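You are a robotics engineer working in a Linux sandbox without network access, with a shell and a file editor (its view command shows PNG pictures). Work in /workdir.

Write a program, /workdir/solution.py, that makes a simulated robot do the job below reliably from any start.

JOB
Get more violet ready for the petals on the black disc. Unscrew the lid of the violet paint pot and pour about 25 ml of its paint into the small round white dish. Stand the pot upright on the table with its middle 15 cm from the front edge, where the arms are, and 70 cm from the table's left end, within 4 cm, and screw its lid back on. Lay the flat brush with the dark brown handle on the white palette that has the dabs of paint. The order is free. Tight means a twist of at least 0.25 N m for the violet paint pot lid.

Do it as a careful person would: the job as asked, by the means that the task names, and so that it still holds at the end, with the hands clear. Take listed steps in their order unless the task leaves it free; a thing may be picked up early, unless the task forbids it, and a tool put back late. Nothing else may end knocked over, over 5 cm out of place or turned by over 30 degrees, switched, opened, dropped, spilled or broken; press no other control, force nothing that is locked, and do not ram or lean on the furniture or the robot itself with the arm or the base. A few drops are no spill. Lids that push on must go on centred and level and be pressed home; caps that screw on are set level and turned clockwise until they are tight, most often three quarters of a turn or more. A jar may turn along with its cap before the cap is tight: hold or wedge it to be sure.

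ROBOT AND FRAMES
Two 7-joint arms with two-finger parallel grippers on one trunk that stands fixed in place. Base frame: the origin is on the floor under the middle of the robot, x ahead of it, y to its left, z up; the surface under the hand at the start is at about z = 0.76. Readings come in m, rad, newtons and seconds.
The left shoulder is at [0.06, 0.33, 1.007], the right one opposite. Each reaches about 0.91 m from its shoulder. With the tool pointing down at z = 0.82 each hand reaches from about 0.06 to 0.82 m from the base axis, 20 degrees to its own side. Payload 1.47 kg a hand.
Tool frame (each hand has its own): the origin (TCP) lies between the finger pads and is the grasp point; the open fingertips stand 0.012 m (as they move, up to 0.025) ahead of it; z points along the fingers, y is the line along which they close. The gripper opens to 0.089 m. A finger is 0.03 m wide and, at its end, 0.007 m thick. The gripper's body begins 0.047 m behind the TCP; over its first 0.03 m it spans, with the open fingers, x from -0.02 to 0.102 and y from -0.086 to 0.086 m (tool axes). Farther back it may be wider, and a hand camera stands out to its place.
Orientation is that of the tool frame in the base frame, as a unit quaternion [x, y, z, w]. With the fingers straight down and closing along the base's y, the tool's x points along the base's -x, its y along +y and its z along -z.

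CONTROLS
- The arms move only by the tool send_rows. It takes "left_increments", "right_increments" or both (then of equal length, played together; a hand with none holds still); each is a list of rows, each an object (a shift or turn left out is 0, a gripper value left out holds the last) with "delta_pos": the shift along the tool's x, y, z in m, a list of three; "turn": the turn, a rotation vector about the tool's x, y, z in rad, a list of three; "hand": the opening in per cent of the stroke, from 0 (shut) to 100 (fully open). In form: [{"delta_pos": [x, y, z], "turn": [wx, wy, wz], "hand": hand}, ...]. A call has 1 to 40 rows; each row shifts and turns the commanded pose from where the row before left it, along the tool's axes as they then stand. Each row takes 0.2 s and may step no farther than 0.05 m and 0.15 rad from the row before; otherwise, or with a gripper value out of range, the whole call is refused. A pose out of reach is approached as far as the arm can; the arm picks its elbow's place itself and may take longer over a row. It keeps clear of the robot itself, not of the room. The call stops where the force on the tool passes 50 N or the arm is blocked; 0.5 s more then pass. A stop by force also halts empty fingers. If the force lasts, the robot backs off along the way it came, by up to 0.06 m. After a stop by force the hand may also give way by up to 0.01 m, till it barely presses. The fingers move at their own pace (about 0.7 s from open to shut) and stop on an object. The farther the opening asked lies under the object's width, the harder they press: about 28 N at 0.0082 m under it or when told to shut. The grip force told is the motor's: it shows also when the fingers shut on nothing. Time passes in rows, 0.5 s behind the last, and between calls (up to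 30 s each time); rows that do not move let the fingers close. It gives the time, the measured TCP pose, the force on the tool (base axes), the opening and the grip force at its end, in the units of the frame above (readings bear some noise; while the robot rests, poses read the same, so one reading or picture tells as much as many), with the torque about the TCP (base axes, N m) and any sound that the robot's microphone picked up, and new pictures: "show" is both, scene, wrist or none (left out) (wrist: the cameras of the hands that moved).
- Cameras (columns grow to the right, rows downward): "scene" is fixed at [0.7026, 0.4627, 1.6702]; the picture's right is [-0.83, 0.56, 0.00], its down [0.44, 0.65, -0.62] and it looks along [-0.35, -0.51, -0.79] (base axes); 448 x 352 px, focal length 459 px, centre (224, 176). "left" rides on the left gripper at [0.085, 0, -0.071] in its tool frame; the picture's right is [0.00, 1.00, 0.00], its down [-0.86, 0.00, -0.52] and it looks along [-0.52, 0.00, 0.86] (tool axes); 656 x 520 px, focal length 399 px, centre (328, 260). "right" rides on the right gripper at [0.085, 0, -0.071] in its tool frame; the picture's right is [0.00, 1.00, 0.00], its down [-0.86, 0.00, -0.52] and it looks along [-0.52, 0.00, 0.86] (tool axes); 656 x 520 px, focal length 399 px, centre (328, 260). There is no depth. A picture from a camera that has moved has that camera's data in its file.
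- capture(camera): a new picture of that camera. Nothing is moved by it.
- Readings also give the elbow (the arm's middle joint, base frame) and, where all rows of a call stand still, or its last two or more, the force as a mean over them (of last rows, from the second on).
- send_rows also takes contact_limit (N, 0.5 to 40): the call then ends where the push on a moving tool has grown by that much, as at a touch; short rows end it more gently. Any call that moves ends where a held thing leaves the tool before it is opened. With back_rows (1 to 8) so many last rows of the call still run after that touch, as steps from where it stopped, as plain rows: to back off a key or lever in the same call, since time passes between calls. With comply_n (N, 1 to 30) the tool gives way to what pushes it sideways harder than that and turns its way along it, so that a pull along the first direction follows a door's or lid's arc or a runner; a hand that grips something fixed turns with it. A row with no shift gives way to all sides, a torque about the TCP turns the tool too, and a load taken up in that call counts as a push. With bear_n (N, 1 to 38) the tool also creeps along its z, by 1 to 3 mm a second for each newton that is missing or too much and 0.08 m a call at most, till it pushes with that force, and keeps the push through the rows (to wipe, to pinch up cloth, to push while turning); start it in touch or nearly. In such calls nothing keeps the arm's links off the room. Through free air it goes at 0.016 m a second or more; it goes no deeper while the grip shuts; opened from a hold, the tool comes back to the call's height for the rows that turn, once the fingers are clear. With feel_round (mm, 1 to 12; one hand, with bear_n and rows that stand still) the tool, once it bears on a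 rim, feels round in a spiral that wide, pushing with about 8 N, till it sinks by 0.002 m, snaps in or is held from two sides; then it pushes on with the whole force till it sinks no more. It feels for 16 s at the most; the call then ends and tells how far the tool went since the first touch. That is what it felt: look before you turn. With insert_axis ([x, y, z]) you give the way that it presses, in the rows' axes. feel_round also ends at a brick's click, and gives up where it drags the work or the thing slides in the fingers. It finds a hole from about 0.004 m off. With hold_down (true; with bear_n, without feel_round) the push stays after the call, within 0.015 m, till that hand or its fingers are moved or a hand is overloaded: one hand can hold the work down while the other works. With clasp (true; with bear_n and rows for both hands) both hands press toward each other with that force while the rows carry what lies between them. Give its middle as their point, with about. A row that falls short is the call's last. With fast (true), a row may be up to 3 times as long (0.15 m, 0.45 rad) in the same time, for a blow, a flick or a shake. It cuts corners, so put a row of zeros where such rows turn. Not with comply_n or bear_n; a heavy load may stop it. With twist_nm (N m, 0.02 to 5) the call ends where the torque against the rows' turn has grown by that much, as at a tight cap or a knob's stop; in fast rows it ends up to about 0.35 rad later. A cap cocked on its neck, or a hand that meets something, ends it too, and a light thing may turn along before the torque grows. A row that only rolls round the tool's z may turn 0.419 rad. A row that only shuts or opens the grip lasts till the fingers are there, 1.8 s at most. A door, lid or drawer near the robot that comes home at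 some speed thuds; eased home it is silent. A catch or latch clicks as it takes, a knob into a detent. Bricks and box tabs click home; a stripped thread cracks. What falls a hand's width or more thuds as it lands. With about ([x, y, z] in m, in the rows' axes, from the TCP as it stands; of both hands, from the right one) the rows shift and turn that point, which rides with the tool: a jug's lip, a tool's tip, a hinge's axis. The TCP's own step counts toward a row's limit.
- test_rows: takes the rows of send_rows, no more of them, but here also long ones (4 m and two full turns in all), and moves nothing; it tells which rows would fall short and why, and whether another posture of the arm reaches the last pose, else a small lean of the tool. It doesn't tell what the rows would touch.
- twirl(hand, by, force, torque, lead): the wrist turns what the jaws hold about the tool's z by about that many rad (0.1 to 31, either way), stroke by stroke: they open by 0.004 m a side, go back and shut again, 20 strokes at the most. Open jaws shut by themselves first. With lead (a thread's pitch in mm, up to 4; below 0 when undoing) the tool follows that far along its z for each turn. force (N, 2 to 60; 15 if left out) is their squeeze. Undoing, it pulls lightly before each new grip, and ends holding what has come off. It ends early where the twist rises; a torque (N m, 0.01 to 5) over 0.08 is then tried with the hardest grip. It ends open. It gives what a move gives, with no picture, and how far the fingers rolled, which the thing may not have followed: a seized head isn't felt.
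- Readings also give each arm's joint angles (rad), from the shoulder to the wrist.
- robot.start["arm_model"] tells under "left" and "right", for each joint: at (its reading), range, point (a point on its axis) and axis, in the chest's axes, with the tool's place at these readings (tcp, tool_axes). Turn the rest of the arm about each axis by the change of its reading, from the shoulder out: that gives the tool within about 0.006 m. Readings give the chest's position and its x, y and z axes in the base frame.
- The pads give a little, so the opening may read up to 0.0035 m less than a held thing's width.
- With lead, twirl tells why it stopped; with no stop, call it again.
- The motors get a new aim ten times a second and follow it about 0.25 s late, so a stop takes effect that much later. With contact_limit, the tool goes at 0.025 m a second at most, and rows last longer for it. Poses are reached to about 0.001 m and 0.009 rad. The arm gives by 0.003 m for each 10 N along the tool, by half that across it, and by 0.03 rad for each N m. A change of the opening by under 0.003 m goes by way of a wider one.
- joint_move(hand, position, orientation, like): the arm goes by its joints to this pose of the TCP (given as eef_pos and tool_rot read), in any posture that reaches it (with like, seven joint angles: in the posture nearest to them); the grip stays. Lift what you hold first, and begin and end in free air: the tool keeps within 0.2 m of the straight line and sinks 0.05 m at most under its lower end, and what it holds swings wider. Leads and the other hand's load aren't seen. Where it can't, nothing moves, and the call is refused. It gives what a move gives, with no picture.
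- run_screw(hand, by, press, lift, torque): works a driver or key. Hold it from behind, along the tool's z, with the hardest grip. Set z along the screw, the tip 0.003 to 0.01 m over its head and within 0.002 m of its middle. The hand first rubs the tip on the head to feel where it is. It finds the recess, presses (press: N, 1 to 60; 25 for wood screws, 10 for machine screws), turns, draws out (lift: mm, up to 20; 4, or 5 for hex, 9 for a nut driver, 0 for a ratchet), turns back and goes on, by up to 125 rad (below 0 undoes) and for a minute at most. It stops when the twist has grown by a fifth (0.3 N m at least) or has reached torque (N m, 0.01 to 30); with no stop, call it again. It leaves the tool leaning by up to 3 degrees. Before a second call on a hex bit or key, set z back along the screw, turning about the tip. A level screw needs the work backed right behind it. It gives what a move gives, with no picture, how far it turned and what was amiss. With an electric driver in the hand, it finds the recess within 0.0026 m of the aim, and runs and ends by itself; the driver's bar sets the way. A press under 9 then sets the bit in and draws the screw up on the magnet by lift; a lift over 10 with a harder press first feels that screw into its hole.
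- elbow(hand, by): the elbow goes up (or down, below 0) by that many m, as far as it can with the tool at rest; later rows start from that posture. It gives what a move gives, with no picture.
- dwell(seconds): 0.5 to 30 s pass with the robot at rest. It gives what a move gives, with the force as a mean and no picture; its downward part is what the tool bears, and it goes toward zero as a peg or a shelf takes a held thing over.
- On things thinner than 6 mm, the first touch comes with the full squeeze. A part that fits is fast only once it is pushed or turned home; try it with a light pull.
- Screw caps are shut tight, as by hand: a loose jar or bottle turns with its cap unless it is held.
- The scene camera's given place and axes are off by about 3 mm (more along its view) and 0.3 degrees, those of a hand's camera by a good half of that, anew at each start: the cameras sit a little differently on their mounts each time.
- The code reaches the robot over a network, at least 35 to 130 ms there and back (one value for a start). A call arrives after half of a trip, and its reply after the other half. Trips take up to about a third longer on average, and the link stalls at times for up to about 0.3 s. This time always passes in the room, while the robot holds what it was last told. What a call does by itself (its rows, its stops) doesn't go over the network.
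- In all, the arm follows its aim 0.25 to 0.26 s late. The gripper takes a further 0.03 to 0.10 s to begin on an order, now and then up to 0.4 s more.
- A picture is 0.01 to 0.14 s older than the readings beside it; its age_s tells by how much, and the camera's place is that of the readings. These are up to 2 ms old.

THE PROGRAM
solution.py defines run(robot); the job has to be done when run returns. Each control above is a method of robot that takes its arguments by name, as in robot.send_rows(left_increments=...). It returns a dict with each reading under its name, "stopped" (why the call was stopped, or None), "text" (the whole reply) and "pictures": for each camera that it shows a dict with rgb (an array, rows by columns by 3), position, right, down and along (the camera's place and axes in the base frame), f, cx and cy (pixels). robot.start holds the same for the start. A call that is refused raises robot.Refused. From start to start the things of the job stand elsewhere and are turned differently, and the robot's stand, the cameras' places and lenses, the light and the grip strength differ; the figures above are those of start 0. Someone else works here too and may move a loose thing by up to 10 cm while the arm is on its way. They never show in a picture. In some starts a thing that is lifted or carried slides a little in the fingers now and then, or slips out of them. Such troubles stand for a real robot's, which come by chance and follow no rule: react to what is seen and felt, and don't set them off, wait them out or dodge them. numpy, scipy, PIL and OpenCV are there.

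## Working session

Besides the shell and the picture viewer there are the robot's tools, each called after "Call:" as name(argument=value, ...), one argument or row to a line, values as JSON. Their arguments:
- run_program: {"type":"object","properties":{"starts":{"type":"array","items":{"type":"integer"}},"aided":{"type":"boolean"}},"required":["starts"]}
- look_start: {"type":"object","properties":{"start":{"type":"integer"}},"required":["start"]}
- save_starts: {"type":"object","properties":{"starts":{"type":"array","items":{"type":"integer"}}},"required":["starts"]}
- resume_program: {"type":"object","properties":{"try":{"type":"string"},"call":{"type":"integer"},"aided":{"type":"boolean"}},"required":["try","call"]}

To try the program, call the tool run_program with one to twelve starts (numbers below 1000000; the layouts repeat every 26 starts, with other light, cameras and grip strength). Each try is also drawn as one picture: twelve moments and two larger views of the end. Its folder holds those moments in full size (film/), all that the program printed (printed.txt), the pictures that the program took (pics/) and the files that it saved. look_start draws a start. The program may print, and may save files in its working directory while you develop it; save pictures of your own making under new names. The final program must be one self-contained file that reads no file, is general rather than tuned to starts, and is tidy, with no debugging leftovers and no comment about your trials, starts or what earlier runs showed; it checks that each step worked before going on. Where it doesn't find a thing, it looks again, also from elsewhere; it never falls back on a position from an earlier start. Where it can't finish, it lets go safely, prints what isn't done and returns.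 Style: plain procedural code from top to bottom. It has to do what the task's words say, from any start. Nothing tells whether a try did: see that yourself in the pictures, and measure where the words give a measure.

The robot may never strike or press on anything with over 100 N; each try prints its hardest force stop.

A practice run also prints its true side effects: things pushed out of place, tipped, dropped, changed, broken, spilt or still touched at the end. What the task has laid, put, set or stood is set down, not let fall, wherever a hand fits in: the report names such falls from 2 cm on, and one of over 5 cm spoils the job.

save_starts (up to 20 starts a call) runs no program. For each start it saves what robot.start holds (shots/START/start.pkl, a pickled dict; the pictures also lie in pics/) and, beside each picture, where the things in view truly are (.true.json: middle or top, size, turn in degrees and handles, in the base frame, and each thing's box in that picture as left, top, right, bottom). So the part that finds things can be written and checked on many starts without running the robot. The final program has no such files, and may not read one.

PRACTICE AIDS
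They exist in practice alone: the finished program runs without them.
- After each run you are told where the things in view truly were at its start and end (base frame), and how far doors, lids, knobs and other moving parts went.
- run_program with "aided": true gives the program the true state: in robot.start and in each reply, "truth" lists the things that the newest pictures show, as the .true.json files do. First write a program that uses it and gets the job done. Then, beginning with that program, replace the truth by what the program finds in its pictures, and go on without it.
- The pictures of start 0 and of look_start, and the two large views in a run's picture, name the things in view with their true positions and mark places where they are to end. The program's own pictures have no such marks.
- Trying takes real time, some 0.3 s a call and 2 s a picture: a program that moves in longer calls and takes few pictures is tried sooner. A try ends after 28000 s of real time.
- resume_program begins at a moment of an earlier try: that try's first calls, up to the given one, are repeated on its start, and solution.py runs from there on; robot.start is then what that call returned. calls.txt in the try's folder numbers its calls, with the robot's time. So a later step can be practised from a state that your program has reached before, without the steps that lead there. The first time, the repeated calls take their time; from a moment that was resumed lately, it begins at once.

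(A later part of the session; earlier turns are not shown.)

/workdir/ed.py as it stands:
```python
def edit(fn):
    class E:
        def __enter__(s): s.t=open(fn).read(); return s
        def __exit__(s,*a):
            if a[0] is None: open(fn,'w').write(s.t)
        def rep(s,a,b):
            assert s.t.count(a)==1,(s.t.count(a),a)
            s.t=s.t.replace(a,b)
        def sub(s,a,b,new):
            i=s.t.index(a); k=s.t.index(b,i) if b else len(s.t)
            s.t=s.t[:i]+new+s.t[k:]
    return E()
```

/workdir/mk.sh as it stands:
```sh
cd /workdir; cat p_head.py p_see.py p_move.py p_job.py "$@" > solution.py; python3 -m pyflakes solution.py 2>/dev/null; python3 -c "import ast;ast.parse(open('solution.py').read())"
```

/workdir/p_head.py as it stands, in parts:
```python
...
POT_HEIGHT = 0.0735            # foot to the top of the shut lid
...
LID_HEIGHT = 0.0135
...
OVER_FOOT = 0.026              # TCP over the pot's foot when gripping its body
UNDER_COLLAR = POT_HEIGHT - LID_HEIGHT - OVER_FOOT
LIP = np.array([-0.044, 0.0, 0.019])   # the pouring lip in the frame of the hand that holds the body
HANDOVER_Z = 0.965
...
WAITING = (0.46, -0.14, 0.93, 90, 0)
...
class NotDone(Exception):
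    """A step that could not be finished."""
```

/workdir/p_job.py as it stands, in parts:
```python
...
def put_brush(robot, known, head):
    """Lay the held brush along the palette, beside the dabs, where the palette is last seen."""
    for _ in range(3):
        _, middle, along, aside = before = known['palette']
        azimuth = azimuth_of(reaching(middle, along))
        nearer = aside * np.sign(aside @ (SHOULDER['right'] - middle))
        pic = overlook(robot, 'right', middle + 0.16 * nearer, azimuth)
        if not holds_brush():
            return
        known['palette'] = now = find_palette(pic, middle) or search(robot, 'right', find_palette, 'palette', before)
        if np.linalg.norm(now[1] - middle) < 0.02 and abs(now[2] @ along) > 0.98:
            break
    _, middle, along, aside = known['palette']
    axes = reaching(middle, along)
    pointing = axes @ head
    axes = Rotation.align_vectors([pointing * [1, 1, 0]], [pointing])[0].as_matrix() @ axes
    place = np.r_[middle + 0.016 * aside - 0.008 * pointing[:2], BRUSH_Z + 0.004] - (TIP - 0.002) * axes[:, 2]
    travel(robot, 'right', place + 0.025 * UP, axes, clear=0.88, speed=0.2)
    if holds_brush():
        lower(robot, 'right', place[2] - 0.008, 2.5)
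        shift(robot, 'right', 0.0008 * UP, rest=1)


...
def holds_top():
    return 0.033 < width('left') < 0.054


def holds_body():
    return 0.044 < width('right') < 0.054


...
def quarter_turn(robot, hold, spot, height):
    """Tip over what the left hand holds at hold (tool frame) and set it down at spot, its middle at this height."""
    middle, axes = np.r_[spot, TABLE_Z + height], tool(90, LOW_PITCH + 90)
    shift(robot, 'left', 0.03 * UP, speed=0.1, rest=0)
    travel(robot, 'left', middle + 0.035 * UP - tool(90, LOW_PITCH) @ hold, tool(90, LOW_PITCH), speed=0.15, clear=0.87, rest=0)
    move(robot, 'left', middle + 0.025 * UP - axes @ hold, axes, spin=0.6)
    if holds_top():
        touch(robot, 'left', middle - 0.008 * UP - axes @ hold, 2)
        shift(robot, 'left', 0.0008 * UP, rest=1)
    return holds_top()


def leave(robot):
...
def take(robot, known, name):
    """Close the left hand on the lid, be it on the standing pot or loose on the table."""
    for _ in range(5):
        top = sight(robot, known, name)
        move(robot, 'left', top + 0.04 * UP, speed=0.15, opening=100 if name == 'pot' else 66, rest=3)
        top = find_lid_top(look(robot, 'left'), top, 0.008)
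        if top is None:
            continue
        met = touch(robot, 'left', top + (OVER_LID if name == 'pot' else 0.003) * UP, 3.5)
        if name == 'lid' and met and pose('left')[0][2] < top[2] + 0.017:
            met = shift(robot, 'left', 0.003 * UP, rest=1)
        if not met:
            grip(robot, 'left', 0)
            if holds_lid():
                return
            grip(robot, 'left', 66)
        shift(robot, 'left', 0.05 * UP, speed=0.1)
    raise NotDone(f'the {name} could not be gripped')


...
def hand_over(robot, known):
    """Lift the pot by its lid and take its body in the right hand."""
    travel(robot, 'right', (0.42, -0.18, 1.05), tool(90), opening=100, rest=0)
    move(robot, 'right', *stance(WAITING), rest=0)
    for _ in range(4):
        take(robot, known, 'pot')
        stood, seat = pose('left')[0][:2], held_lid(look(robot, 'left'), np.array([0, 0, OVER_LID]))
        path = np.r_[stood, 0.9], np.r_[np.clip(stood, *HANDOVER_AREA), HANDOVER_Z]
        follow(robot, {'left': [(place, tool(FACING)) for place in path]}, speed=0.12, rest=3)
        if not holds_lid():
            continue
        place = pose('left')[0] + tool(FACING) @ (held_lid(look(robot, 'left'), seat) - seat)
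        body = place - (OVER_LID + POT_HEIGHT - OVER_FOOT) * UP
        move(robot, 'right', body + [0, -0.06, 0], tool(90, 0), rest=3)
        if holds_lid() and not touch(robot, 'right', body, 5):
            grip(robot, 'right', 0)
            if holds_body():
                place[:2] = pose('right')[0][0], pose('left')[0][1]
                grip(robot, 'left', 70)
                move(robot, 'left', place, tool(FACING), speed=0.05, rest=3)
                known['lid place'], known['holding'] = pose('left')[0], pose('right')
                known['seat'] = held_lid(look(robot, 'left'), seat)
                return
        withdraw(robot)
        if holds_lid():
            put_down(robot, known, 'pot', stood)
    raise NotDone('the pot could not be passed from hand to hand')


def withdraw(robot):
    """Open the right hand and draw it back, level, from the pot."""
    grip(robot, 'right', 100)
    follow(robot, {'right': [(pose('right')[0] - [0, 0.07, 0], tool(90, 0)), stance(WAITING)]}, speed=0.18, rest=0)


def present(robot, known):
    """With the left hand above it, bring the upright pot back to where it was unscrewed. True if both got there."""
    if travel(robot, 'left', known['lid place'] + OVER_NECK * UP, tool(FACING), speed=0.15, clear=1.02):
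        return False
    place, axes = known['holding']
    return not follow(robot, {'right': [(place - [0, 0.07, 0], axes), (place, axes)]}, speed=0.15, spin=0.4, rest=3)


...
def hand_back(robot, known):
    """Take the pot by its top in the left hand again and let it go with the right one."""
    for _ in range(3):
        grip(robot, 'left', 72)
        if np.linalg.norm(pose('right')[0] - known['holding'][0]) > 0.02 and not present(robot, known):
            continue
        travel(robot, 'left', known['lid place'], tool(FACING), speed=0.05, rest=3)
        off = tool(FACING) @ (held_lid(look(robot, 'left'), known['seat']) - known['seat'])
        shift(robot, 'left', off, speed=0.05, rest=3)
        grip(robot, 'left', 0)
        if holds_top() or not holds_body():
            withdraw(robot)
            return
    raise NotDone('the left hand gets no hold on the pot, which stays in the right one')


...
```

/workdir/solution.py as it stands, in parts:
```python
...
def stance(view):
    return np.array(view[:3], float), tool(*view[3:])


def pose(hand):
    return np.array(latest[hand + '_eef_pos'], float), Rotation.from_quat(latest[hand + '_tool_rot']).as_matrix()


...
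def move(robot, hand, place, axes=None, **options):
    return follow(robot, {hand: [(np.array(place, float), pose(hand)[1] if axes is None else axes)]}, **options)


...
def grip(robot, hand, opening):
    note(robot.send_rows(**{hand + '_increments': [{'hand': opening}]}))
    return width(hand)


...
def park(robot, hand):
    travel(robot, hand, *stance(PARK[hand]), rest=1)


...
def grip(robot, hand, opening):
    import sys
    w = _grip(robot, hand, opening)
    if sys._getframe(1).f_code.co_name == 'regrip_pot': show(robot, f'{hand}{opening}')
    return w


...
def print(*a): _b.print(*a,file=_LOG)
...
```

```bash
cd /workdir && PYTHONPATH=. python3 - <<'EOF'
from ed import edit
with edit('p_job.py') as e:
    e.rep('''            grip(robot, 'right', 0)
            known['lid place'] = known['holding'][0]''','''            grip(robot, 'right', 0)
            if not holds_body():
                raise NotDone('the right hand gets no new hold on the open pot')
            known['lid place'] = known['holding'][0]''')
    e.rep('''    for _ in range(5):
        park(robot, 'left')
        move(robot, 'right', *stance(WAITING), speed=0.18, spin=0.4, rest=0)
        take(robot, known, 'lid')
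''','''    for _ in range(5):
        park(robot, 'left')
        move(robot, 'right', *stance(WAITING), speed=0.18, spin=0.4, rest=0)
        if not holds_body():
            raise NotDone('the open pot has left the hand')
        take(robot, known, 'lid')
''')
    e.rep('''    for _ in range(3):
        grip(robot, 'left', 72)
        if np.linalg.norm(pose('right')[0] - known['holding'][0]) > 0.02 and not present(robot, known):
''','''    for _ in range(3):
        if not holds_body():
            break
        grip(robot, 'left', 72)
        if np.linalg.norm(pose('right')[0] - known['holding'][0]) > 0.02 and not present(robot, known):
''')
    e.rep('''        if holds_top() or not holds_body():
            withdraw(robot)
            return
    raise NotDone('the left hand gets no hold on the pot, which stays in the right one')
''','''        if holds_top():
            break
    if holds_body() and not holds_top():
        raise NotDone('the left hand gets no hold on the pot, which stays in the right one')
    withdraw(robot)
''')
with edit('p_head.py') as e:
    e.rep("UNDER_COLLAR = POT_HEIGHT - LID_HEIGHT - OVER_FOOT\n","UNDER_COLLAR = POT_HEIGHT - LID_HEIGHT - OVER_FOOT     # and under the collar at the foot of its neck\n")
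EOF
sh mk.sh; python3 - <<'EOF'
import re
s=open('/workdir/solution.py').read()
print(len(s.split('\n')), max(map(len,s.split('\n'))))
for n in set(re.findall(r'^([A-Z_]+)(?:, [A-Z_]+)* =',s,re.M))|set(re.findall(r'^def (\w+)',s,re.M)):
    if len(re.findall(r'\b'+n+r'\b',s))<2: print('unused',n)
print(re.findall(r'.*(?:print\(|open\(|truth|import ).*',s))
EOF
sed -n '/^def askew/,/^def start_thread/p;/^def shut_pot/,/^# ----.* pouring/p' solution.py; cp solution.py old/final_043.py; md5sum solution.py
```

```text
1353 128
['import re', 'from itertools import combinations, product', 'import cv2', 'import numpy as np', 'from scipy.ndimage import gaussian_filter1d, map_coordinates', 'from scipy.optimize import least_squares', 'from scipy.spatial.transform import Rotation', '        print(f\'Not done ({step.__name__.replace("_", " ")}): {why}\')', "        print('Not done (pour): the pot was not opened')", "        print('Not done (stand pot): the pot could not be set down')"]
def askew(collar, degrees):
    """Whether the pot leans in the right hand by more than this, or has sunk too deep between its fingers."""
    return abs(np.degrees(collar[1])) > degrees or collar[0][2] - pose('right')[0][2] < 0.019


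def regrip_pot(robot, known):
    """Where the open pot sits askew in the right hand, hold it upright by its neck and grip its body anew."""
    if not present(robot, known):
        return
    place, axes = pose('right')
    collar = find_collar(look(robot, 'left'), place + UNDER_COLLAR * UP)
    if collar is None or not askew(collar, 3):
        return
    middle, back = np.r_[place[0], collar[0][1:]], turn([-collar[1], 0, 0])
    goal = place + (UNDER_COLLAR + 0.025) * UP
    over = goal + [0, 0.005, TIP + NECK_HEIGHT]
    travel(robot, 'left', over + 0.025 * UP, tool(-90), speed=0.1, opening=35, rest=0)
    move(robot, 'right', goal + back @ (place - middle), back @ axes, speed=0.05, spin=0.3, rest=3)
    if touch(robot, 'left', over - 0.012 * UP, 2):
        rim = pose('left')[0][2] - TIP
        grip(robot, 'left', 58)
        lower(robot, 'left', rim + TIP - NECK_HEIGHT + 0.002, 3)
        grip(robot, 'left', 0)
        if holds_top():
            grip(robot, 'right', 75)
            move(robot, 'right', np.r_[goal[:2], rim - NECK_HEIGHT - UNDER_COLLAR], axes, speed=0.05, spin=0.3, rest=3)
            grip(robot, 'right', 0)
            if not holds_body():
                raise NotDone('the right hand gets no new hold on the open pot')
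            known['lid place'] = known['holding'][0] + (UNDER_COLLAR + LID_HEIGHT + OVER_LID) * UP
    grip(robot, 'left', 58)
    shift(robot, 'left', 0.05 * UP, speed=0.1, rest=0)


def aim_lid(robot, known):
    """Bring the held lid just over the neck, as the camera sees the two. False where the pot sits askew."""
    pic, axes = look(robot, 'left'), tool(FACING)
    top = known['lid place'] + axes @ known['seat']
    collar = find_collar(pic, pose('right')[0] + UNDER_COLLAR * UP)
    if collar is not None:
        if askew(collar, 5):
            return False
        seen = collar[0] + [-COLLAR_OFFSET, 0, LID_HEIGHT]
        # Along x the right hand's fingers keep the pot in place.
        known['lid place'][1:] += (seen - top)[1:]
        top = seen
    place = top - axes @ held_lid(pic, known['seat'] + [0, 0, TIP - LID_HEIGHT - OVER_LID])
    follow(robot, {'left': [(place + height * UP, axes) for height in (0.03, 0.015)]}, speed=0.08, rest=3)
    return True


def start_thread(robot, known):
def shut_pot(robot, known):
    """Fetch the lid, set it on the neck and turn it till it is tight."""
    for _ in range(5):
        park(robot, 'left')
        move(robot, 'right', *stance(WAITING), speed=0.18, spin=0.4, rest=0)
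        if not holds_body():
            raise NotDone('the open pot has left the hand')
        take(robot, known, 'lid')
        if not present(robot, known):
            continue
        if start_thread(robot, known) and tighten(robot):
            return
        if not holds_lid() and feel_for_lid(robot, known):
            unscrew(robot, known)
        lay_lid_aside(robot, known)
        regrip_pot(robot, known)
    raise NotDone('the lid would not screw tight')


def hand_back(robot, known):
    """Take the pot by its top in the left hand again and let it go with the right one."""
    for _ in range(3):
        if not holds_body():
            break
        grip(robot, 'left', 72)
        if np.linalg.norm(pose('right')[0] - known['holding'][0]) > 0.02 and not present(robot, known):
            continue
        travel(robot, 'left', known['lid place'], tool(FACING), speed=0.05, rest=3)
        off = tool(FACING) @ (held_lid(look(robot, 'left'), known['seat']) - known['seat'])
        shift(robot, 'left', off, speed=0.05, rest=3)
        grip(robot, 'left', 0)
        if holds_top():
            break
    if holds_body() and not holds_top():
        raise NotDone('the left hand gets no hold on the pot, which stays in the right one')
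    withdraw(robot)


# ---------------------------------------------------------------- pouring
83036164540e15a88c0ae37eed3c9203  solution.py
```

Call:
run_program(
  starts=[138,139,140,141,142,143,144,145,147,148,149,156],
)

```text
start 138: the program ran to its end; ended at 383 s after 134 calls; force stops 0; side effects: none; picture: runs/043_start138/film.png
truly, at the start (base frame, m): violet paint pot middle [0.42, 0.15, 0.795], turned -90.0 degrees; mixing dish middle [0.39, -0.123, 0.774], turned 76.0 degrees; craft table top [0.588, -0.05, 0.76], turned -90.0 degrees; brown flat brush middle [0.69, -0.092, 0.765], turned 121.0 degrees; paint palette middle [0.594, -0.247, 0.765], turned -89.0 degrees; violet paint pot lid middle [0.42, 0.15, 0.827], turned -90.0 degrees; turntable plate middle [0.6, 0.28, 0.801], turned to -0.0 degrees (shut 0.0, open 360.0); painting turntable middle [0.6, 0.28, 0.776], turned -90.0 degrees; half-painted disc middle [0.646, -0.069, 0.761], turned 12.0 degrees; paint rag middle [0.537, -0.466, 0.761], its own corners [[0.456, -0.399, 0.761], [0.475, -0.546, 0.763], [0.617, -0.532, 0.767], [0.604, -0.386, 0.762]], 100% lying open; bouquet disc middle [0.69, 0.085, 0.761], turned -90.0 degrees; brown flat brush bristles middle [0.645, -0.018, 0.766], turned to 0.2 degrees (shut 0.0, open 65.0); yellow wide brush middle [0.56, 0.409, 0.765], turned 3.0 degrees; rinse jar middle [0.67, -0.415, 0.805], turned -90.0 degrees; yellow wide brush bristles middle [0.653, 0.414, 0.766], turned to 0.3 degrees (shut 0.0, open 65.0)
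truly, at the end (base frame, m): violet paint pot middle [0.339, 0.048, 0.795], turned -84.0 degrees; mixing dish middle [0.39, -0.123, 0.774], turned 76.0 degrees; craft table top [0.588, -0.05, 0.76], turned -90.0 degrees; brown flat brush middle [0.591, -0.258, 0.766], turned 0.0 degrees; paint palette middle [0.594, -0.247, 0.765], turned -89.0 degrees; rinse jar middle [0.67, -0.415, 0.805], turned -90.0 degrees; brown flat brush bristles middle [0.677, -0.258, 0.767], turned to 0.2 degrees (shut 0.0, open 65.0); paint rag middle [0.537, -0.466, 0.761], its own corners [[0.456, -0.399, 0.761], [0.475, -0.546, 0.763], [0.617, -0.532, 0.767], [0.604, -0.386, 0.762]], 100% lying open; half-painted disc middle [0.646, -0.07, 0.761], turned 12.0 degrees; yellow wide brush middle [0.56, 0.409, 0.765], turned 3.0 degrees; old silver disc middle [0.54, 0.53, 0.761], turned -78.0 degrees; turntable plate middle [0.6, 0.28, 0.801], turned to -0.0 degrees (shut 0.0, open 360.0); blue round brush middle [0.805, -0.169, 0.764], turned -87.0 degrees; blue paint pot lid middle [0.891, -0.19, 0.827], turned -100.0 degrees; painting turntable middle [0.6, 0.28, 0.776], turned -90.0 degrees; brush pot middle [0.83, -0.47, 0.807], turned -90.0 degrees
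truly, parts that move: turntable plate turns from 0 (shut) to 360 (open) degrees: -0 at the start, -0 to -0 on the way, -0 at the end; brown flat brush bristles turns from 0 (shut) to 65 (open) degrees: 0.2 at the start, 0.2 to 0.2 on the way, 0.2 at the end; yellow wide brush bristles turns from 0 (shut) to 65 (open) degrees: 0.3 at the start, 0.3 to 0.3 on the way, 0.3 at the end; lamp head turns from -20 (shut) to 50 (open) degrees: 14 at the start, 14 to 14 on the way, 14 at the end; blue round brush bristles turns from 0 (shut) to 65 (open) degrees: 0.3 at the start, 0.3 to 0.3 on the way, 0.3 at the end

start 139: the program ran to its end; ended at 324 s after 114 calls; force stops 0; side effects: none; picture: runs/043_start139/film.png
truly, at the start (base frame, m): violet paint pot middle [0.42, 0.25, 0.795], turned -90.0 degrees; mixing dish middle [0.253, -0.045, 0.774], turned 123.0 degrees; craft table top [0.588, 0.05, 0.76], turned -90.0 degrees; brown flat brush middle [0.69, 0.008, 0.765], turned 121.0 degrees; paint palette middle [0.594, -0.147, 0.765], turned -89.0 degrees; violet paint pot lid middle [0.42, 0.25, 0.827], turned -90.0 degrees; turntable plate middle [0.6, 0.38, 0.801], turned to -0.0 degrees (shut 0.0, open 360.0); painting turntable middle [0.6, 0.38, 0.776], turned -90.0 degrees; half-painted disc middle [0.646, 0.031, 0.761], turned 12.0 degrees; paint rag middle [0.537, -0.366, 0.761], its own corners [[0.456, -0.299, 0.761], [0.475, -0.446, 0.763], [0.617, -0.432, 0.767], [0.604, -0.286, 0.762]], 100% lying open; brown flat brush bristles middle [0.645, 0.082, 0.766], turned to 0.2 degrees (shut 0.0, open 65.0); yellow wide brush middle [0.56, 0.509, 0.765], turned 3.0 degrees; bouquet disc middle [0.69, 0.185, 0.761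], turned -90.0 degrees
truly, at the end (base frame, m): violet paint pot middle [0.344, 0.149, 0.795], turned -101.0 degrees; mixing dish middle [0.253, -0.045, 0.774], turned 123.0 degrees; craft table top [0.588, 0.05, 0.76], turned -90.0 degrees; brown flat brush middle [0.592, -0.16, 0.766], turned 0.0 degrees; paint palette middle [0.594, -0.147, 0.765], turned -89.0 degrees; rinse jar middle [0.67, -0.315, 0.805], turned -90.0 degrees; brown flat brush bristles middle [0.678, -0.16, 0.767], turned to 0.2 degrees (shut 0.0, open 65.0); paint rag middle [0.537, -0.366, 0.761], its own corners [[0.456, -0.299, 0.761], [0.475, -0.446, 0.763], [0.617, -0.432, 0.767], [0.604, -0.286, 0.762]], 100% lying open; violet paint pot lid middle [0.344, 0.149, 0.827], turned -39.0 degrees; turntable plate middle [0.6, 0.38, 0.801], turned to -0.0 degrees (shut 0.0, open 360.0); half-painted disc middle [0.648, 0.032, 0.761], turned 12.0 degrees; blue round brush bristles middle [0.809, -0.154, 0.764], turned to 0.3 degrees (shut 0.0, open 65.0); blue round brush middle [0.805, -0.069, 0.764], turned -87.0 degrees; blue paint pot lid middle [0.891, -0.09, 0.827], turned -100.0 degrees; brush pot middle [0.83, -0.37, 0.807], turned -90.0 degrees; black paint pot lid middle [0.915, -0.165, 0.827], turned -93.0 degrees
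truly, parts that move: turntable plate turns from 0 (shut) to 360 (open) degrees: -0 at the start, -0 to -0 on the way, -0 at the end; brown flat brush bristles turns from 0 (shut) to 65 (open) degrees: 0.2 at the start, 0.2 to 0.2 on the way, 0.2 at the end; yellow wide brush bristles turns from 0 (shut) to 65 (open) degrees: 0.3 at the start, 0.3 to 0.3 on the way, 0.3 at the end; blue round brush bristles turns from 0 (shut) to 65 (open) degrees: 0.3 at the start, 0.3 to 0.3 on the way, 0.3 at the end

start 140: the program ran to its end; ended at 316 s after 114 calls; force stops 0; side effects: none; picture: runs/043_start140/film.png
truly, at the start (base frame, m): violet paint pot middle [0.47, 0.15, 0.795], turned -90.0 degrees; mixing dish middle [0.418, -0.219, 0.774], turned -70.0 degrees; craft table top [0.638, -0.05, 0.76], turned -90.0 degrees; brown flat brush middle [0.74, -0.092, 0.765], turned 121.0 degrees; paint palette middle [0.644, -0.247, 0.765], turned -89.0 degrees; violet paint pot lid middle [0.47, 0.15, 0.827], turned -90.0 degrees; turntable plate middle [0.65, 0.28, 0.801], turned to -0.0 degrees (shut 0.0, open 360.0); painting turntable middle [0.65, 0.28, 0.776], turned -90.0 degrees; yellow wide brush middle [0.61, 0.409, 0.765], turned 3.0 degrees
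truly, at the end (base frame, m): violet paint pot middle [0.388, 0.052, 0.795], turned -96.0 degrees; mixing dish middle [0.418, -0.219, 0.774], turned -70.0 degrees; craft table top [0.638, -0.05, 0.76], turned -90.0 degrees; brown flat brush middle [0.642, -0.258, 0.766], turned 0.0 degrees; paint palette middle [0.644, -0.247, 0.765], turned -89.0 degrees; rinse jar middle [0.72, -0.415, 0.805], turned -90.0 degrees; brown flat brush bristles middle [0.728, -0.257, 0.767], turned to 0.2 degrees (shut 0.0, open 65.0); paint rag middle [0.587, -0.466, 0.761], its own corners [[0.506, -0.399, 0.761], [0.525, -0.546, 0.763], [0.667, -0.531, 0.767], [0.654, -0.386, 0.762]], 100% lying open; half-painted disc middle [0.698, -0.067, 0.761], turned 12.0 degrees; blue round brush middle [0.855, -0.168, 0.764], turned -87.0 degrees; brush pot middle [0.88, -0.47, 0.807], turned -90.0 degrees
truly, parts that move: turntable plate turns from 0 (shut) to 360 (open) degrees: -0 at the start, -0 to -0 on the way, -0 at the end; brown flat brush bristles turns from 0 (shut) to 65 (open) degrees: 0.2 at the start, 0.2 to 0.2 on the way, 0.2 at the end; blue round brush bristles turns from 0 (shut) to 65 (open) degrees: 0.3 at the start, 0.3 to 0.3 on the way, 0.3 at the end; yellow wide brush bristles turns from 0 (shut) to 65 (open) degrees: 0.3 at the start, 0.3 to 0.3 on the way, 0.3 at the end

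start 141: the program ran to its end; ended at 321 s after 114 calls; force stops 0; side effects: none; picture: runs/043_start141/film.png
truly, at the start (base frame, m): violet paint pot middle [0.42, 0.2, 0.795], turned -90.0 degrees; mixing dish middle [0.348, -0.247, 0.774], turned 99.0 degrees; craft table top [0.588, 0.0, 0.76], turned -90.0 degrees; brown flat brush middle [0.69, -0.042, 0.765], turned 121.0 degrees; paint palette middle [0.594, -0.197, 0.765], turned -89.0 degrees; violet paint pot lid middle [0.42, 0.2, 0.827], turned -90.0 degrees; turntable plate middle [0.6, 0.33, 0.801], turned to -0.0 degrees (shut 0.0, open 360.0); painting turntable middle [0.6, 0.33, 0.776], turned -90.0 degrees; yellow wide brush middle [0.56, 0.459, 0.765], turned 3.0 degrees; half-painted disc middle [0.646, -0.019, 0.761], turned 12.0 degrees; brown flat brush bristles middle [0.645, 0.032, 0.766], turned to 0.2 degrees (shut 0.0, open 65.0); bouquet disc middle [0.69, 0.135, 0.761], turned -90.0 degrees
truly, at the end (base frame, m): violet paint pot middle [0.34, 0.1, 0.795], turned -100.0 degrees; mixing dish middle [0.348, -0.247, 0.774], turned 99.0 degrees; craft table top [0.588, 0.0, 0.76], turned -90.0 degrees; brown flat brush middle [0.595, -0.213, 0.766], turned 0.0 degrees; paint palette middle [0.594, -0.197, 0.765], turned -89.0 degrees; rinse jar middle [0.67, -0.365, 0.805], turned -90.0 degrees; brown flat brush bristles middle [0.681, -0.213, 0.767], turned to 0.2 degrees (shut 0.0, open 65.0); paint rag middle [0.537, -0.416, 0.761], its own corners [[0.456, -0.349, 0.761], [0.475, -0.496, 0.763], [0.617, -0.482, 0.767], [0.604, -0.336, 0.762]], 100% lying open; half-painted disc middle [0.648, -0.018, 0.761], turned 12.0 degrees; yellow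 wide brush middle [0.56, 0.459, 0.765], turned 3.0 degrees; turntable plate middle [0.6, 0.33, 0.801], turned to -0.0 degrees (shut 0.0, open 360.0); violet paint pot lid middle [0.34, 0.1, 0.827], turned -55.0 degrees; old silver disc middle [0.54, 0.58, 0.761], turned -78.0 degrees; blue round brush middle [0.805, -0.119, 0.764], turned -87.0 degrees; painting turntable middle [0.6, 0.33, 0.776], turned -90.0 degrees; brush pot middle [0.83, -0.42, 0.807], turned -90.0 degrees
truly, parts that move: turntable plate turns from 0 (shut) to 360 (open) degrees: -0 at the start, -0 to -0 on the way, -0 at the end; brown flat brush bristles turns from 0 (shut) to 65 (open) degrees: 0.2 at the start, 0.2 to 0.2 on the way, 0.2 at the end; blue round brush bristles turns from 0 (shut) to 65 (open) degrees: 0.3 at the start, 0.3 to 0.3 on the way, 0.3 at the end

start 142: the program ran to its end; ended at 322 s after 114 calls; force stops 0; side effects: none; picture: runs/043_start142/film.png
truly, at the start (base frame, m): violet paint pot middle [0.42, 0.15, 0.795], turned -90.0 degrees; mixing dish middle [0.565, 0.106, 0.774], turned -36.0 degrees; craft table top [0.588, -0.05, 0.76], turned -90.0 degrees; brown flat brush middle [0.69, -0.092, 0.765], turned 121.0 degrees; paint palette middle [0.594, -0.247, 0.765], turned -89.0 degrees; violet paint pot lid middle [0.42, 0.15, 0.827], turned -90.0 degrees; turntable plate middle [0.6, 0.28, 0.801], turned to -0.0 degrees (shut 0.0, open 360.0); painting turntable middle [0.6, 0.28, 0.776], turned -90.0 degrees; yellow wide brush middle [0.56, 0.409, 0.765], turned 3.0 degrees; bouquet disc middle [0.69, 0.085, 0.761], turned -90.0 degrees; brown flat brush bristles middle [0.645, -0.018, 0.766], turned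 to 0.2 degrees (shut 0.0, open 65.0); half-painted disc middle [0.646, -0.069, 0.761], turned 12.0 degrees; old silver disc middle [0.54, 0.53, 0.761], turned -78.0 degrees
truly, at the end (base frame, m): violet paint pot middle [0.339, 0.052, 0.795], turned -101.0 degrees; mixing dish middle [0.565, 0.106, 0.774], turned -36.0 degrees; craft table top [0.588, -0.05, 0.76], turned -90.0 degrees; brown flat brush middle [0.59, -0.268, 0.766], turned 2.0 degrees; paint palette middle [0.594, -0.247, 0.765], turned -89.0 degrees; rinse jar middle [0.67, -0.415, 0.805], turned -90.0 degrees; brown flat brush bristles middle [0.676, -0.264, 0.767], turned to 0.2 degrees (shut 0.0, open 65.0); paint rag middle [0.537, -0.466, 0.761], its own corners [[0.456, -0.399, 0.761], [0.475, -0.546, 0.763], [0.617, -0.532, 0.767], [0.604, -0.386, 0.762]], 100% lying open; yellow wide brush middle [0.56, 0.409, 0.765], turned 3.0 degrees; half-painted disc middle [0.647, -0.069, 0.761], turned 12.0 degrees; old silver disc middle [0.54, 0.53, 0.761], turned -78.0 degrees; turntable plate middle [0.6, 0.28, 0.801], turned to -0.0 degrees (shut 0.0, open 360.0); blue round brush middle [0.805, -0.169, 0.764], turned -87.0 degrees; blue paint pot lid middle [0.891, -0.19, 0.827], turned -100.0 degrees; painting turntable middle [0.6, 0.28, 0.776], turned -90.0 degrees; brush pot middle [0.83, -0.47, 0.807], turned -90.0 degrees
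truly, parts that move: turntable plate turns from 0 (shut) to 360 (open) degrees: -0 at the start, -0 to -0 on the way, -0 at the end; brown flat brush bristles turns from 0 (shut) to 65 (open) degrees: 0.2 at the start, 0.2 to 0.2 on the way, 0.2 at the end; blue round brush bristles turns from 0 (shut) to 65 (open) degrees: 0.3 at the start, 0.3 to 0.3 on the way, 0.3 at the end; yellow wide brush bristles turns from 0 (shut) to 65 (open) degrees: 0.3 at the start, 0.3 to 0.3 on the way, 0.3 at the end; red liner brush bristles turns from 0 (shut) to 65 (open) degrees: 0.8 at the start, 0.8 to 0.8 on the way, 0.8 at the end

start 143: the program ran to its end; ended at 324 s after 114 calls; force stops 0; side effects: none; picture: runs/043_start143/film.png
truly, at the start (base frame, m): violet paint pot middle [0.42, 0.2, 0.795], turned -90.0 degrees; mixing dish middle [0.276, -0.164, 0.774], turned -120.0 degrees; craft table top [0.588, 0.0, 0.76], turned -90.0 degrees; brown flat brush middle [0.69, -0.042, 0.765], turned 121.0 degrees; paint palette middle [0.594, -0.197, 0.765], turned -89.0 degrees; violet paint pot lid middle [0.42, 0.2, 0.827], turned -90.0 degrees; turntable plate middle [0.6, 0.33, 0.801], turned to -0.0 degrees (shut 0.0, open 360.0); painting turntable middle [0.6, 0.33, 0.776], turned -90.0 degrees; half-painted disc middle [0.646, -0.019, 0.761], turned 12.0 degrees; paint rag middle [0.537, -0.416, 0.761], its own corners [[0.456, -0.349, 0.761], [0.475, -0.496, 0.763], [0.617, -0.482, 0.767], [0.604, -0.336, 0.762]], 100% lying open; brown flat brush bristles middle [0.645, 0.032, 0.766], turned to 0.2 degrees (shut 0.0, open 65.0); rinse jar middle [0.67, -0.365, 0.805], turned -90.0 degrees; yellow wide brush middle [0.56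, 0.459, 0.765], turned 3.0 degrees; bouquet disc middle [0.69, 0.135, 0.761], turned -90.0 degrees
truly, at the end (base frame, m): violet paint pot middle [0.334, 0.098, 0.795], turned -101.0 degrees; mixing dish middle [0.276, -0.164, 0.774], turned -120.0 degrees; craft table top [0.588, 0.0, 0.76], turned -90.0 degrees; brown flat brush middle [0.596, -0.216, 0.766], turned 2.0 degrees; paint palette middle [0.594, -0.197, 0.765], turned -89.0 degrees; rinse jar middle [0.67, -0.365, 0.805], turned -90.0 degrees; brown flat brush bristles middle [0.682, -0.212, 0.767], turned to 0.2 degrees (shut 0.0, open 65.0); paint rag middle [0.537, -0.416, 0.761], its own corners [[0.456, -0.349, 0.761], [0.475, -0.496, 0.763], [0.617, -0.482, 0.767], [0.604, -0.336, 0.762]], 100% lying open; half-painted disc middle [0.648, -0.018, 0.761], turned 12.0 degrees; violet paint pot lid middle [0.334, 0.098, 0.827], turned -51.0 degrees; blue round brush middle [0.805, -0.119, 0.764], turned -87.0 degrees; brush pot middle [0.83, -0.42, 0.807], turned -90.0 degrees
truly, parts that move: turntable plate turns from 0 (shut) to 360 (open) degrees: -0 at the start, -0 to -0 on the way, -0 at the end; brown flat brush bristles turns from 0 (shut) to 65 (open) degrees: 0.2 at the start, 0.2 to 0.2 on the way, 0.2 at the end; blue round brush bristles turns from 0 (shut) to 65 (open) degrees: 0.3 at the start, 0.3 to 0.3 on the way, 0.3 at the end

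start 144: the program ran to its end; ended at 328 s after 114 calls; force stops 0; side effects: none; picture: runs/043_start144/film.png
truly, at the start (base frame, m): violet paint pot middle [0.47, 0.15, 0.795], turned -90.0 degrees; mixing dish middle [0.439, -0.145, 0.774], turned 133.0 degrees; craft table top [0.638, -0.05, 0.76], turned -90.0 degrees; brown flat brush middle [0.74, -0.092, 0.765], turned 121.0 degrees; paint palette middle [0.644, -0.247, 0.765], turned -89.0 degrees; violet paint pot lid middle [0.47, 0.15, 0.827], turned -90.0 degrees; turntable plate middle [0.65, 0.28, 0.801], turned to -0.0 degrees (shut 0.0, open 360.0); painting turntable middle [0.65, 0.28, 0.776], turned -90.0 degrees; yellow wide brush middle [0.61, 0.409, 0.765], turned 3.0 degrees; bouquet disc middle [0.74, 0.085, 0.761], turned -90.0 degrees
truly, at the end (base frame, m): violet paint pot middle [0.39, 0.061, 0.795], turned -99.0 degrees; mixing dish middle [0.439, -0.145, 0.774], turned 133.0 degrees; craft table top [0.638, -0.05, 0.76], turned -90.0 degrees; brown flat brush middle [0.642, -0.263, 0.766], turned 2.0 degrees; paint palette middle [0.644, -0.247, 0.765], turned -89.0 degrees; rinse jar middle [0.72, -0.415, 0.805], turned -90.0 degrees; brown flat brush bristles middle [0.728, -0.26, 0.767], turned to 0.2 degrees (shut 0.0, open 65.0); paint rag middle [0.587, -0.466, 0.761], its own corners [[0.506, -0.399, 0.761], [0.525, -0.546, 0.763], [0.667, -0.532, 0.767], [0.654, -0.386, 0.762]], 100% lying open; half-painted disc middle [0.698, -0.068, 0.761], turned 12.0 degrees; blue round brush middle [0.855, -0.169, 0.764], turned -87.0 degrees; brush pot middle [0.88, -0.47, 0.807], turned -90.0 degrees
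truly, parts that move: turntable plate turns from 0 (shut) to 360 (open) degrees: -0 at the start, -0 to -0 on the way, -0 at the end; brown flat brush bristles turns from 0 (shut) to 65 (open) degrees: 0.2 at the start, 0.2 to 0.2 on the way, 0.2 at the end; blue round brush bristles turns from 0 (shut) to 65 (open) degrees: 0.3 at the start, 0.3 to 0.3 on the way, 0.3 at the end; yellow wide brush bristles turns from 0 (shut) to 65 (open) degrees: 0.3 at the start, 0.3 to 0.3 on the way, 0.3 at the end

start 145: the program ran to its end; ended at 326 s after 114 calls; force stops 0; side effects: none; picture: runs/043_start145/film.png
truly, at the start (base frame, m): violet paint pot middle [0.42, 0.15, 0.795], turned -90.0 degrees; mixing dish middle [0.299, -0.076, 0.774], turned 105.0 degrees; craft table top [0.588, -0.05, 0.76], turned -90.0 degrees; brown flat brush middle [0.69, -0.092, 0.765], turned 121.0 degrees; paint palette middle [0.594, -0.247, 0.765], turned -89.0 degrees; violet paint pot lid middle [0.42, 0.15, 0.827], turned -90.0 degrees; turntable plate middle [0.6, 0.28, 0.801], turned to -0.0 degrees (shut 0.0, open 360.0); painting turntable middle [0.6, 0.28, 0.776], turned -90.0 degrees; yellow wide brush middle [0.56, 0.409, 0.765], turned 3.0 degrees; half-painted disc middle [0.646, -0.069, 0.761], turned 12.0 degrees
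truly, at the end (base frame, m): violet paint pot middle [0.343, 0.048, 0.795], turned -97.0 degrees; mixing dish middle [0.299, -0.076, 0.774], turned 105.0 degrees; craft table top [0.588, -0.05, 0.76], turned -90.0 degrees; brown flat brush middle [0.592, -0.273, 0.766], turned 0.0 degrees; paint palette middle [0.594, -0.247, 0.765], turned -89.0 degrees; brown flat brush bristles middle [0.678, -0.273, 0.767], turned to 0.2 degrees (shut 0.0, open 65.0); rinse jar middle [0.67, -0.415, 0.805], turned -90.0 degrees; paint rag middle [0.537, -0.466, 0.761], its own corners [[0.456, -0.399, 0.761], [0.475, -0.546, 0.763], [0.617, -0.532, 0.767], [0.604, -0.386, 0.762]], 100% lying open; half-painted disc middle [0.649, -0.068, 0.761], turned 12.0 degrees; turntable plate middle [0.6, 0.28, 0.801], turned to -0.0 degrees (shut 0.0, open 360.0); blue round brush middle [0.805, -0.169, 0.764], turned -87.0 degrees; brush pot middle [0.83, -0.47, 0.807], turned -90.0 degrees
truly, parts that move: turntable plate turns from 0 (shut) to 360 (open) degrees: -0 at the start, -0 to -0 on the way, -0 at the end; brown flat brush bristles turns from 0 (shut) to 65 (open) degrees: 0.2 at the start, 0.2 to 0.2 on the way, 0.2 at the end; lamp head turns from -20 (shut) to 50 (open) degrees: 14 at the start, 14 to 14 on the way, 14 at the end; blue round brush bristles turns from 0 (shut) to 65 (open) degrees: 0.3 at the start, 0.3 to 0.3 on the way, 0.3 at the end; yellow wide brush bristles turns from 0 (shut) to 65 (open) degrees: 0.3 at the start, 0.3 to 0.3 on the way, 0.3 at the end

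start 147: the program ran to its end; ended at 358 s after 133 calls; force stops 0; side effects: none; picture: runs/043_start147/film.png
truly, at the start (base frame, m): violet paint pot middle [0.42, 0.2, 0.795], turned -90.0 degrees; mixing dish middle [0.456, 0.025, 0.774], turned 92.0 degrees; craft table top [0.588, 0.0, 0.76], turned -90.0 degrees; brown flat brush middle [0.69, -0.042, 0.765], turned 121.0 degrees; paint palette middle [0.594, -0.197, 0.765], turned -89.0 degrees; violet paint pot lid middle [0.42, 0.2, 0.827], turned -90.0 degrees; turntable plate middle [0.6, 0.33, 0.801], turned to -0.0 degrees (shut 0.0, open 360.0); painting turntable middle [0.6, 0.33, 0.776], turned -90.0 degrees; yellow wide brush middle [0.56, 0.459, 0.765], turned 3.0 degrees; bouquet disc middle [0.69, 0.135, 0.761], turned -90.0 degrees; half-painted disc middle [0.646, -0.019, 0.761], turned 12.0 degrees; brown flat brush bristles middle [0.645, 0.032, 0.766], turned to 0.2 degrees (shut 0.0, open 65.0)
truly, at the end (base frame, m): violet paint pot middle [0.332, 0.097, 0.795], turned -105.0 degrees; mixing dish middle [0.456, 0.025, 0.774], turned 92.0 degrees; craft table top [0.588, 0.0, 0.76], turned -90.0 degrees; brown flat brush middle [0.593, -0.218, 0.766], turned 0.0 degrees; paint palette middle [0.594, -0.197, 0.765], turned -89.0 degrees; rinse jar middle [0.67, -0.365, 0.805], turned -90.0 degrees; brown flat brush bristles middle [0.679, -0.218, 0.767], turned to 0.2 degrees (shut 0.0, open 65.0); paint rag middle [0.537, -0.416, 0.761], its own corners [[0.456, -0.349, 0.761], [0.475, -0.496, 0.763], [0.617, -0.482, 0.767], [0.604, -0.336, 0.762]], 100% lying open; half-painted disc middle [0.646, -0.019, 0.761], turned 12.0 degrees; turntable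 plate middle [0.6, 0.33, 0.801], turned to -0.0 degrees (shut 0.0, open 360.0); blue round brush bristles middle [0.809, -0.204, 0.764], turned to 0.3 degrees (shut 0.0, open 65.0); violet paint pot lid middle [0.332, 0.097, 0.827], turned -60.0 degrees; blue round brush middle [0.805, -0.119, 0.764], turned -87.0 degrees; brush pot middle [0.83, -0.42, 0.807], turned -90.0 degrees
truly, parts that move: turntable plate turns from 0 (shut) to 360 (open) degrees: -0 at the start, -0 to -0 on the way, -0 at the end; brown flat brush bristles turns from 0 (shut) to 65 (open) degrees: 0.2 at the start, 0.2 to 0.2 on the way, 0.2 at the end; blue round brush bristles turns from 0 (shut) to 65 (open) degrees: 0.3 at the start, 0.3 to 0.3 on the way, 0.3 at the end

start 148: the program ran to its end; ended at 325 s after 114 calls; force stops 0; side effects: none; picture: runs/043_start148/film.png
truly, at the start (base frame, m): violet paint pot middle [0.47, 0.2, 0.795], turned -90.0 degrees; mixing dish middle [0.307, -0.056, 0.774], turned 90.0 degrees; craft table top [0.638, 0.0, 0.76], turned -90.0 degrees; brown flat brush middle [0.74, -0.042, 0.765], turned 121.0 degrees; paint palette middle [0.644, -0.197, 0.765], turned -89.0 degrees; violet paint pot lid middle [0.47, 0.2, 0.827], turned -90.0 degrees; half-painted disc middle [0.696, -0.019, 0.761], turned 12.0 degrees; brown flat brush bristles middle [0.695, 0.032, 0.766], turned to 0.2 degrees (shut 0.0, open 65.0); paint rag middle [0.587, -0.416, 0.761], its own corners [[0.506, -0.349, 0.761], [0.525, -0.496, 0.763], [0.667, -0.481, 0.767], [0.654, -0.336, 0.762]], 100% lying open
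truly, at the end (base frame, m): violet paint pot middle [0.386, 0.1, 0.795], turned -99.0 degrees; mixing dish middle [0.307, -0.056, 0.774], turned 90.0 degrees; craft table top [0.638, 0.0, 0.76], turned -90.0 degrees; brown flat brush middle [0.632, -0.206, 0.766], turned 0.0 degrees; paint palette middle [0.645, -0.197, 0.765], turned -89.0 degrees; brown flat brush bristles middle [0.718, -0.206, 0.767], turned to 0.2 degrees (shut 0.0, open 65.0); rinse jar middle [0.72, -0.365, 0.805], turned -90.0 degrees; paint rag middle [0.587, -0.416, 0.761], its own corners [[0.506, -0.349, 0.761], [0.525, -0.496, 0.763], [0.667, -0.481, 0.767], [0.654, -0.336, 0.762]], 100% lying open; half-painted disc middle [0.698, -0.018, 0.761], turned 12.0 degrees; violet paint pot lid middle [0.386, 0.1, 0.827], turned -53.0 degrees; blue round brush middle [0.855, -0.118, 0.764], turned -87.0 degrees; brush pot middle [0.88, -0.42, 0.807], turned -90.0 degrees
truly, parts that move: brown flat brush bristles turns from 0 (shut) to 65 (open) degrees: 0.2 at the start, 0.2 to 0.2 on the way, 0.2 at the end; blue round brush bristles turns from 0 (shut) to 65 (open) degrees: 0.3 at the start, 0.3 to 0.3 on the way, 0.3 at the end; turntable plate turns from 0 (shut) to 360 (open) degrees: -0 at the start, -0 to -0 on the way, -0 at the end

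start 149: the program ran to its end; ended at 321 s after 114 calls; force stops 0; side effects: none; picture: runs/043_start149/film.png
truly, at the start (base frame, m): violet paint pot middle [0.42, 0.15, 0.795], turned -90.0 degrees; mixing dish middle [0.334, -0.218, 0.774], turned -169.0 degrees; craft table top [0.588, -0.05, 0.76], turned -90.0 degrees; brown flat brush middle [0.69, -0.092, 0.765], turned 121.0 degrees; paint palette middle [0.594, -0.247, 0.765], turned -89.0 degrees; violet paint pot lid middle [0.42, 0.15, 0.827], turned -90.0 degrees; turntable plate middle [0.6, 0.28, 0.801], turned to -0.0 degrees (shut 0.0, open 360.0); painting turntable middle [0.6, 0.28, 0.776], turned -90.0 degrees; yellow wide brush middle [0.56, 0.409, 0.765], turned 3.0 degrees; bouquet disc middle [0.69, 0.085, 0.761], turned -90.0 degrees; brown flat brush bristles middle [0.645, -0.018, 0.766], turned to 0.2 degrees (shut 0.0, open 65.0); old silver disc middle [0.54, 0.53, 0.761], turned -78.0 degrees
truly, at the end (base frame, m): violet paint pot middle [0.341, 0.047, 0.795], turned -107.0 degrees; mixing dish middle [0.334, -0.218, 0.774], turned -169.0 degrees; craft table top [0.588, -0.05, 0.76], turned -90.0 degrees; brown flat brush middle [0.593, -0.266, 0.766], turned 0.0 degrees; paint palette middle [0.594, -0.247, 0.765], turned -89.0 degrees; rinse jar middle [0.67, -0.415, 0.805], turned -90.0 degrees; brown flat brush bristles middle [0.679, -0.267, 0.767], turned to 0.2 degrees (shut 0.0, open 65.0); paint rag middle [0.537, -0.466, 0.761], its own corners [[0.456, -0.399, 0.761], [0.475, -0.546, 0.763], [0.617, -0.532, 0.767], [0.604, -0.386, 0.762]], 100% lying open; half-painted disc middle [0.648, -0.068, 0.761], turned 12.0 degrees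; yellow wide brush middle [0.56, 0.409, 0.765], turned 3.0 degrees; old silver disc middle [0.54, 0.53, 0.761], turned -78.0 degrees; turntable plate middle [0.6, 0.28, 0.801], turned to -0.0 degrees (shut 0.0, open 360.0); blue round brush middle [0.805, -0.169, 0.764], turned -87.0 degrees; blue paint pot lid middle [0.891, -0.19, 0.827], turned -100.0 degrees; painting turntable middle [0.6, 0.28, 0.776], turned -90.0 degrees; brush pot middle [0.83, -0.47, 0.807], turned -90.0 degrees
truly, parts that move: turntable plate turns from 0 (shut) to 360 (open) degrees: -0 at the start, -0 to -0 on the way, -0 at the end; brown flat brush bristles turns from 0 (shut) to 65 (open) degrees: 0.2 at the start, 0.2 to 0.2 on the way, 0.2 at the end; lamp head turns from -20 (shut) to 50 (open) degrees: 14 at the start, 14 to 14 on the way, 14 at the end; blue round brush bristles turns from 0 (shut) to 65 (open) degrees: 0.3 at the start, 0.3 to 0.3 on the way, 0.3 at the end; yellow wide brush bristles turns from 0 (shut) to 65 (open) degrees: 0.3 at the start, 0.3 to 0.3 on the way, 0.3 at the end

start 156: the program ran to its end; ended at 361 s after 120 calls; force stops 0; side effects: none; picture: runs/043_start156/film.png
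truly, at the start (base frame, m): violet paint pot middle [0.42, 0.25, 0.795], turned -90.0 degrees; mixing dish middle [0.349, -0.11, 0.774], turned 146.0 degrees; craft table top [0.588, 0.05, 0.76], turned -90.0 degrees; brown flat brush middle [0.69, 0.008, 0.765], turned 121.0 degrees; paint palette middle [0.594, -0.147, 0.765], turned -89.0 degrees; violet paint pot lid middle [0.42, 0.25, 0.827], turned -90.0 degrees; paint rag middle [0.537, -0.366, 0.761], its own corners [[0.456, -0.299, 0.761], [0.475, -0.446, 0.763], [0.617, -0.432, 0.767], [0.604, -0.286, 0.762]], 100% lying open; half-painted disc middle [0.646, 0.031, 0.761], turned 12.0 degrees; rinse jar middle [0.67, -0.315, 0.805], turned -90.0 degrees; turntable plate middle [0.6, 0.38, 0.801], turned to -0.0 degrees (shut 0.0, open 360.0); brown flat brush bristles middle [0.645, 0.082, 0.766], turned to 0.2 degrees (shut 0.0, open 65.0); painting turntable middle [0.6, 0.38, 0.776], turned -90.0 degrees
truly, at the end (base frame, m): violet paint pot middle [0.339, 0.154, 0.795], turned -98.0 degrees; mixing dish middle [0.349, -0.11, 0.774], turned 146.0 degrees; craft table top [0.588, 0.05, 0.76], turned -90.0 degrees; brown flat brush middle [0.609, -0.164, 0.766], turned 2.0 degrees; paint palette middle [0.594, -0.147, 0.765], turned -89.0 degrees; rinse jar middle [0.67, -0.315, 0.805], turned -90.0 degrees; brown flat brush bristles middle [0.695, -0.16, 0.767], turned to 0.2 degrees (shut 0.0, open 65.0); paint rag middle [0.537, -0.366, 0.761], its own corners [[0.456, -0.299, 0.761], [0.475, -0.446, 0.763], [0.617, -0.432, 0.767], [0.604, -0.286, 0.762]], 100% lying open; violet paint pot lid middle [0.339, 0.154, 0.827], turned -46.0 degrees; turntable plate middle [0.6, 0.38, 0.801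], turned to -0.0 degrees (shut 0.0, open 360.0); half-painted disc middle [0.647, 0.032, 0.761], turned 12.0 degrees; blue round brush bristles middle [0.809, -0.154, 0.764], turned to 0.3 degrees (shut 0.0, open 65.0); blue round brush middle [0.805, -0.069, 0.764], turned -87.0 degrees; blue paint pot lid middle [0.891, -0.09, 0.827], turned -100.0 degrees; brush pot middle [0.83, -0.37, 0.807], turned -90.0 degrees; black paint pot lid middle [0.915, -0.165, 0.827], turned -93.0 degrees
truly, parts that move: turntable plate turns from 0 (shut) to 360 (open) degrees: -0 at the start, -0 to -0 on the way, -0 at the end; brown flat brush bristles turns from 0 (shut) to 65 (open) degrees: 0.2 at the start, 0.2 to 0.2 on the way, 0.2 at the end; yellow wide brush bristles turns from 0 (shut) to 65 (open) degrees: 0.3 at the start, 0.3 to 0.3 on the way, 0.3 at the end; blue round brush bristles turns from 0 (shut) to 65 (open) degrees: 0.3 at the start, 0.3 to 0.3 on the way, 0.3 at the end
```

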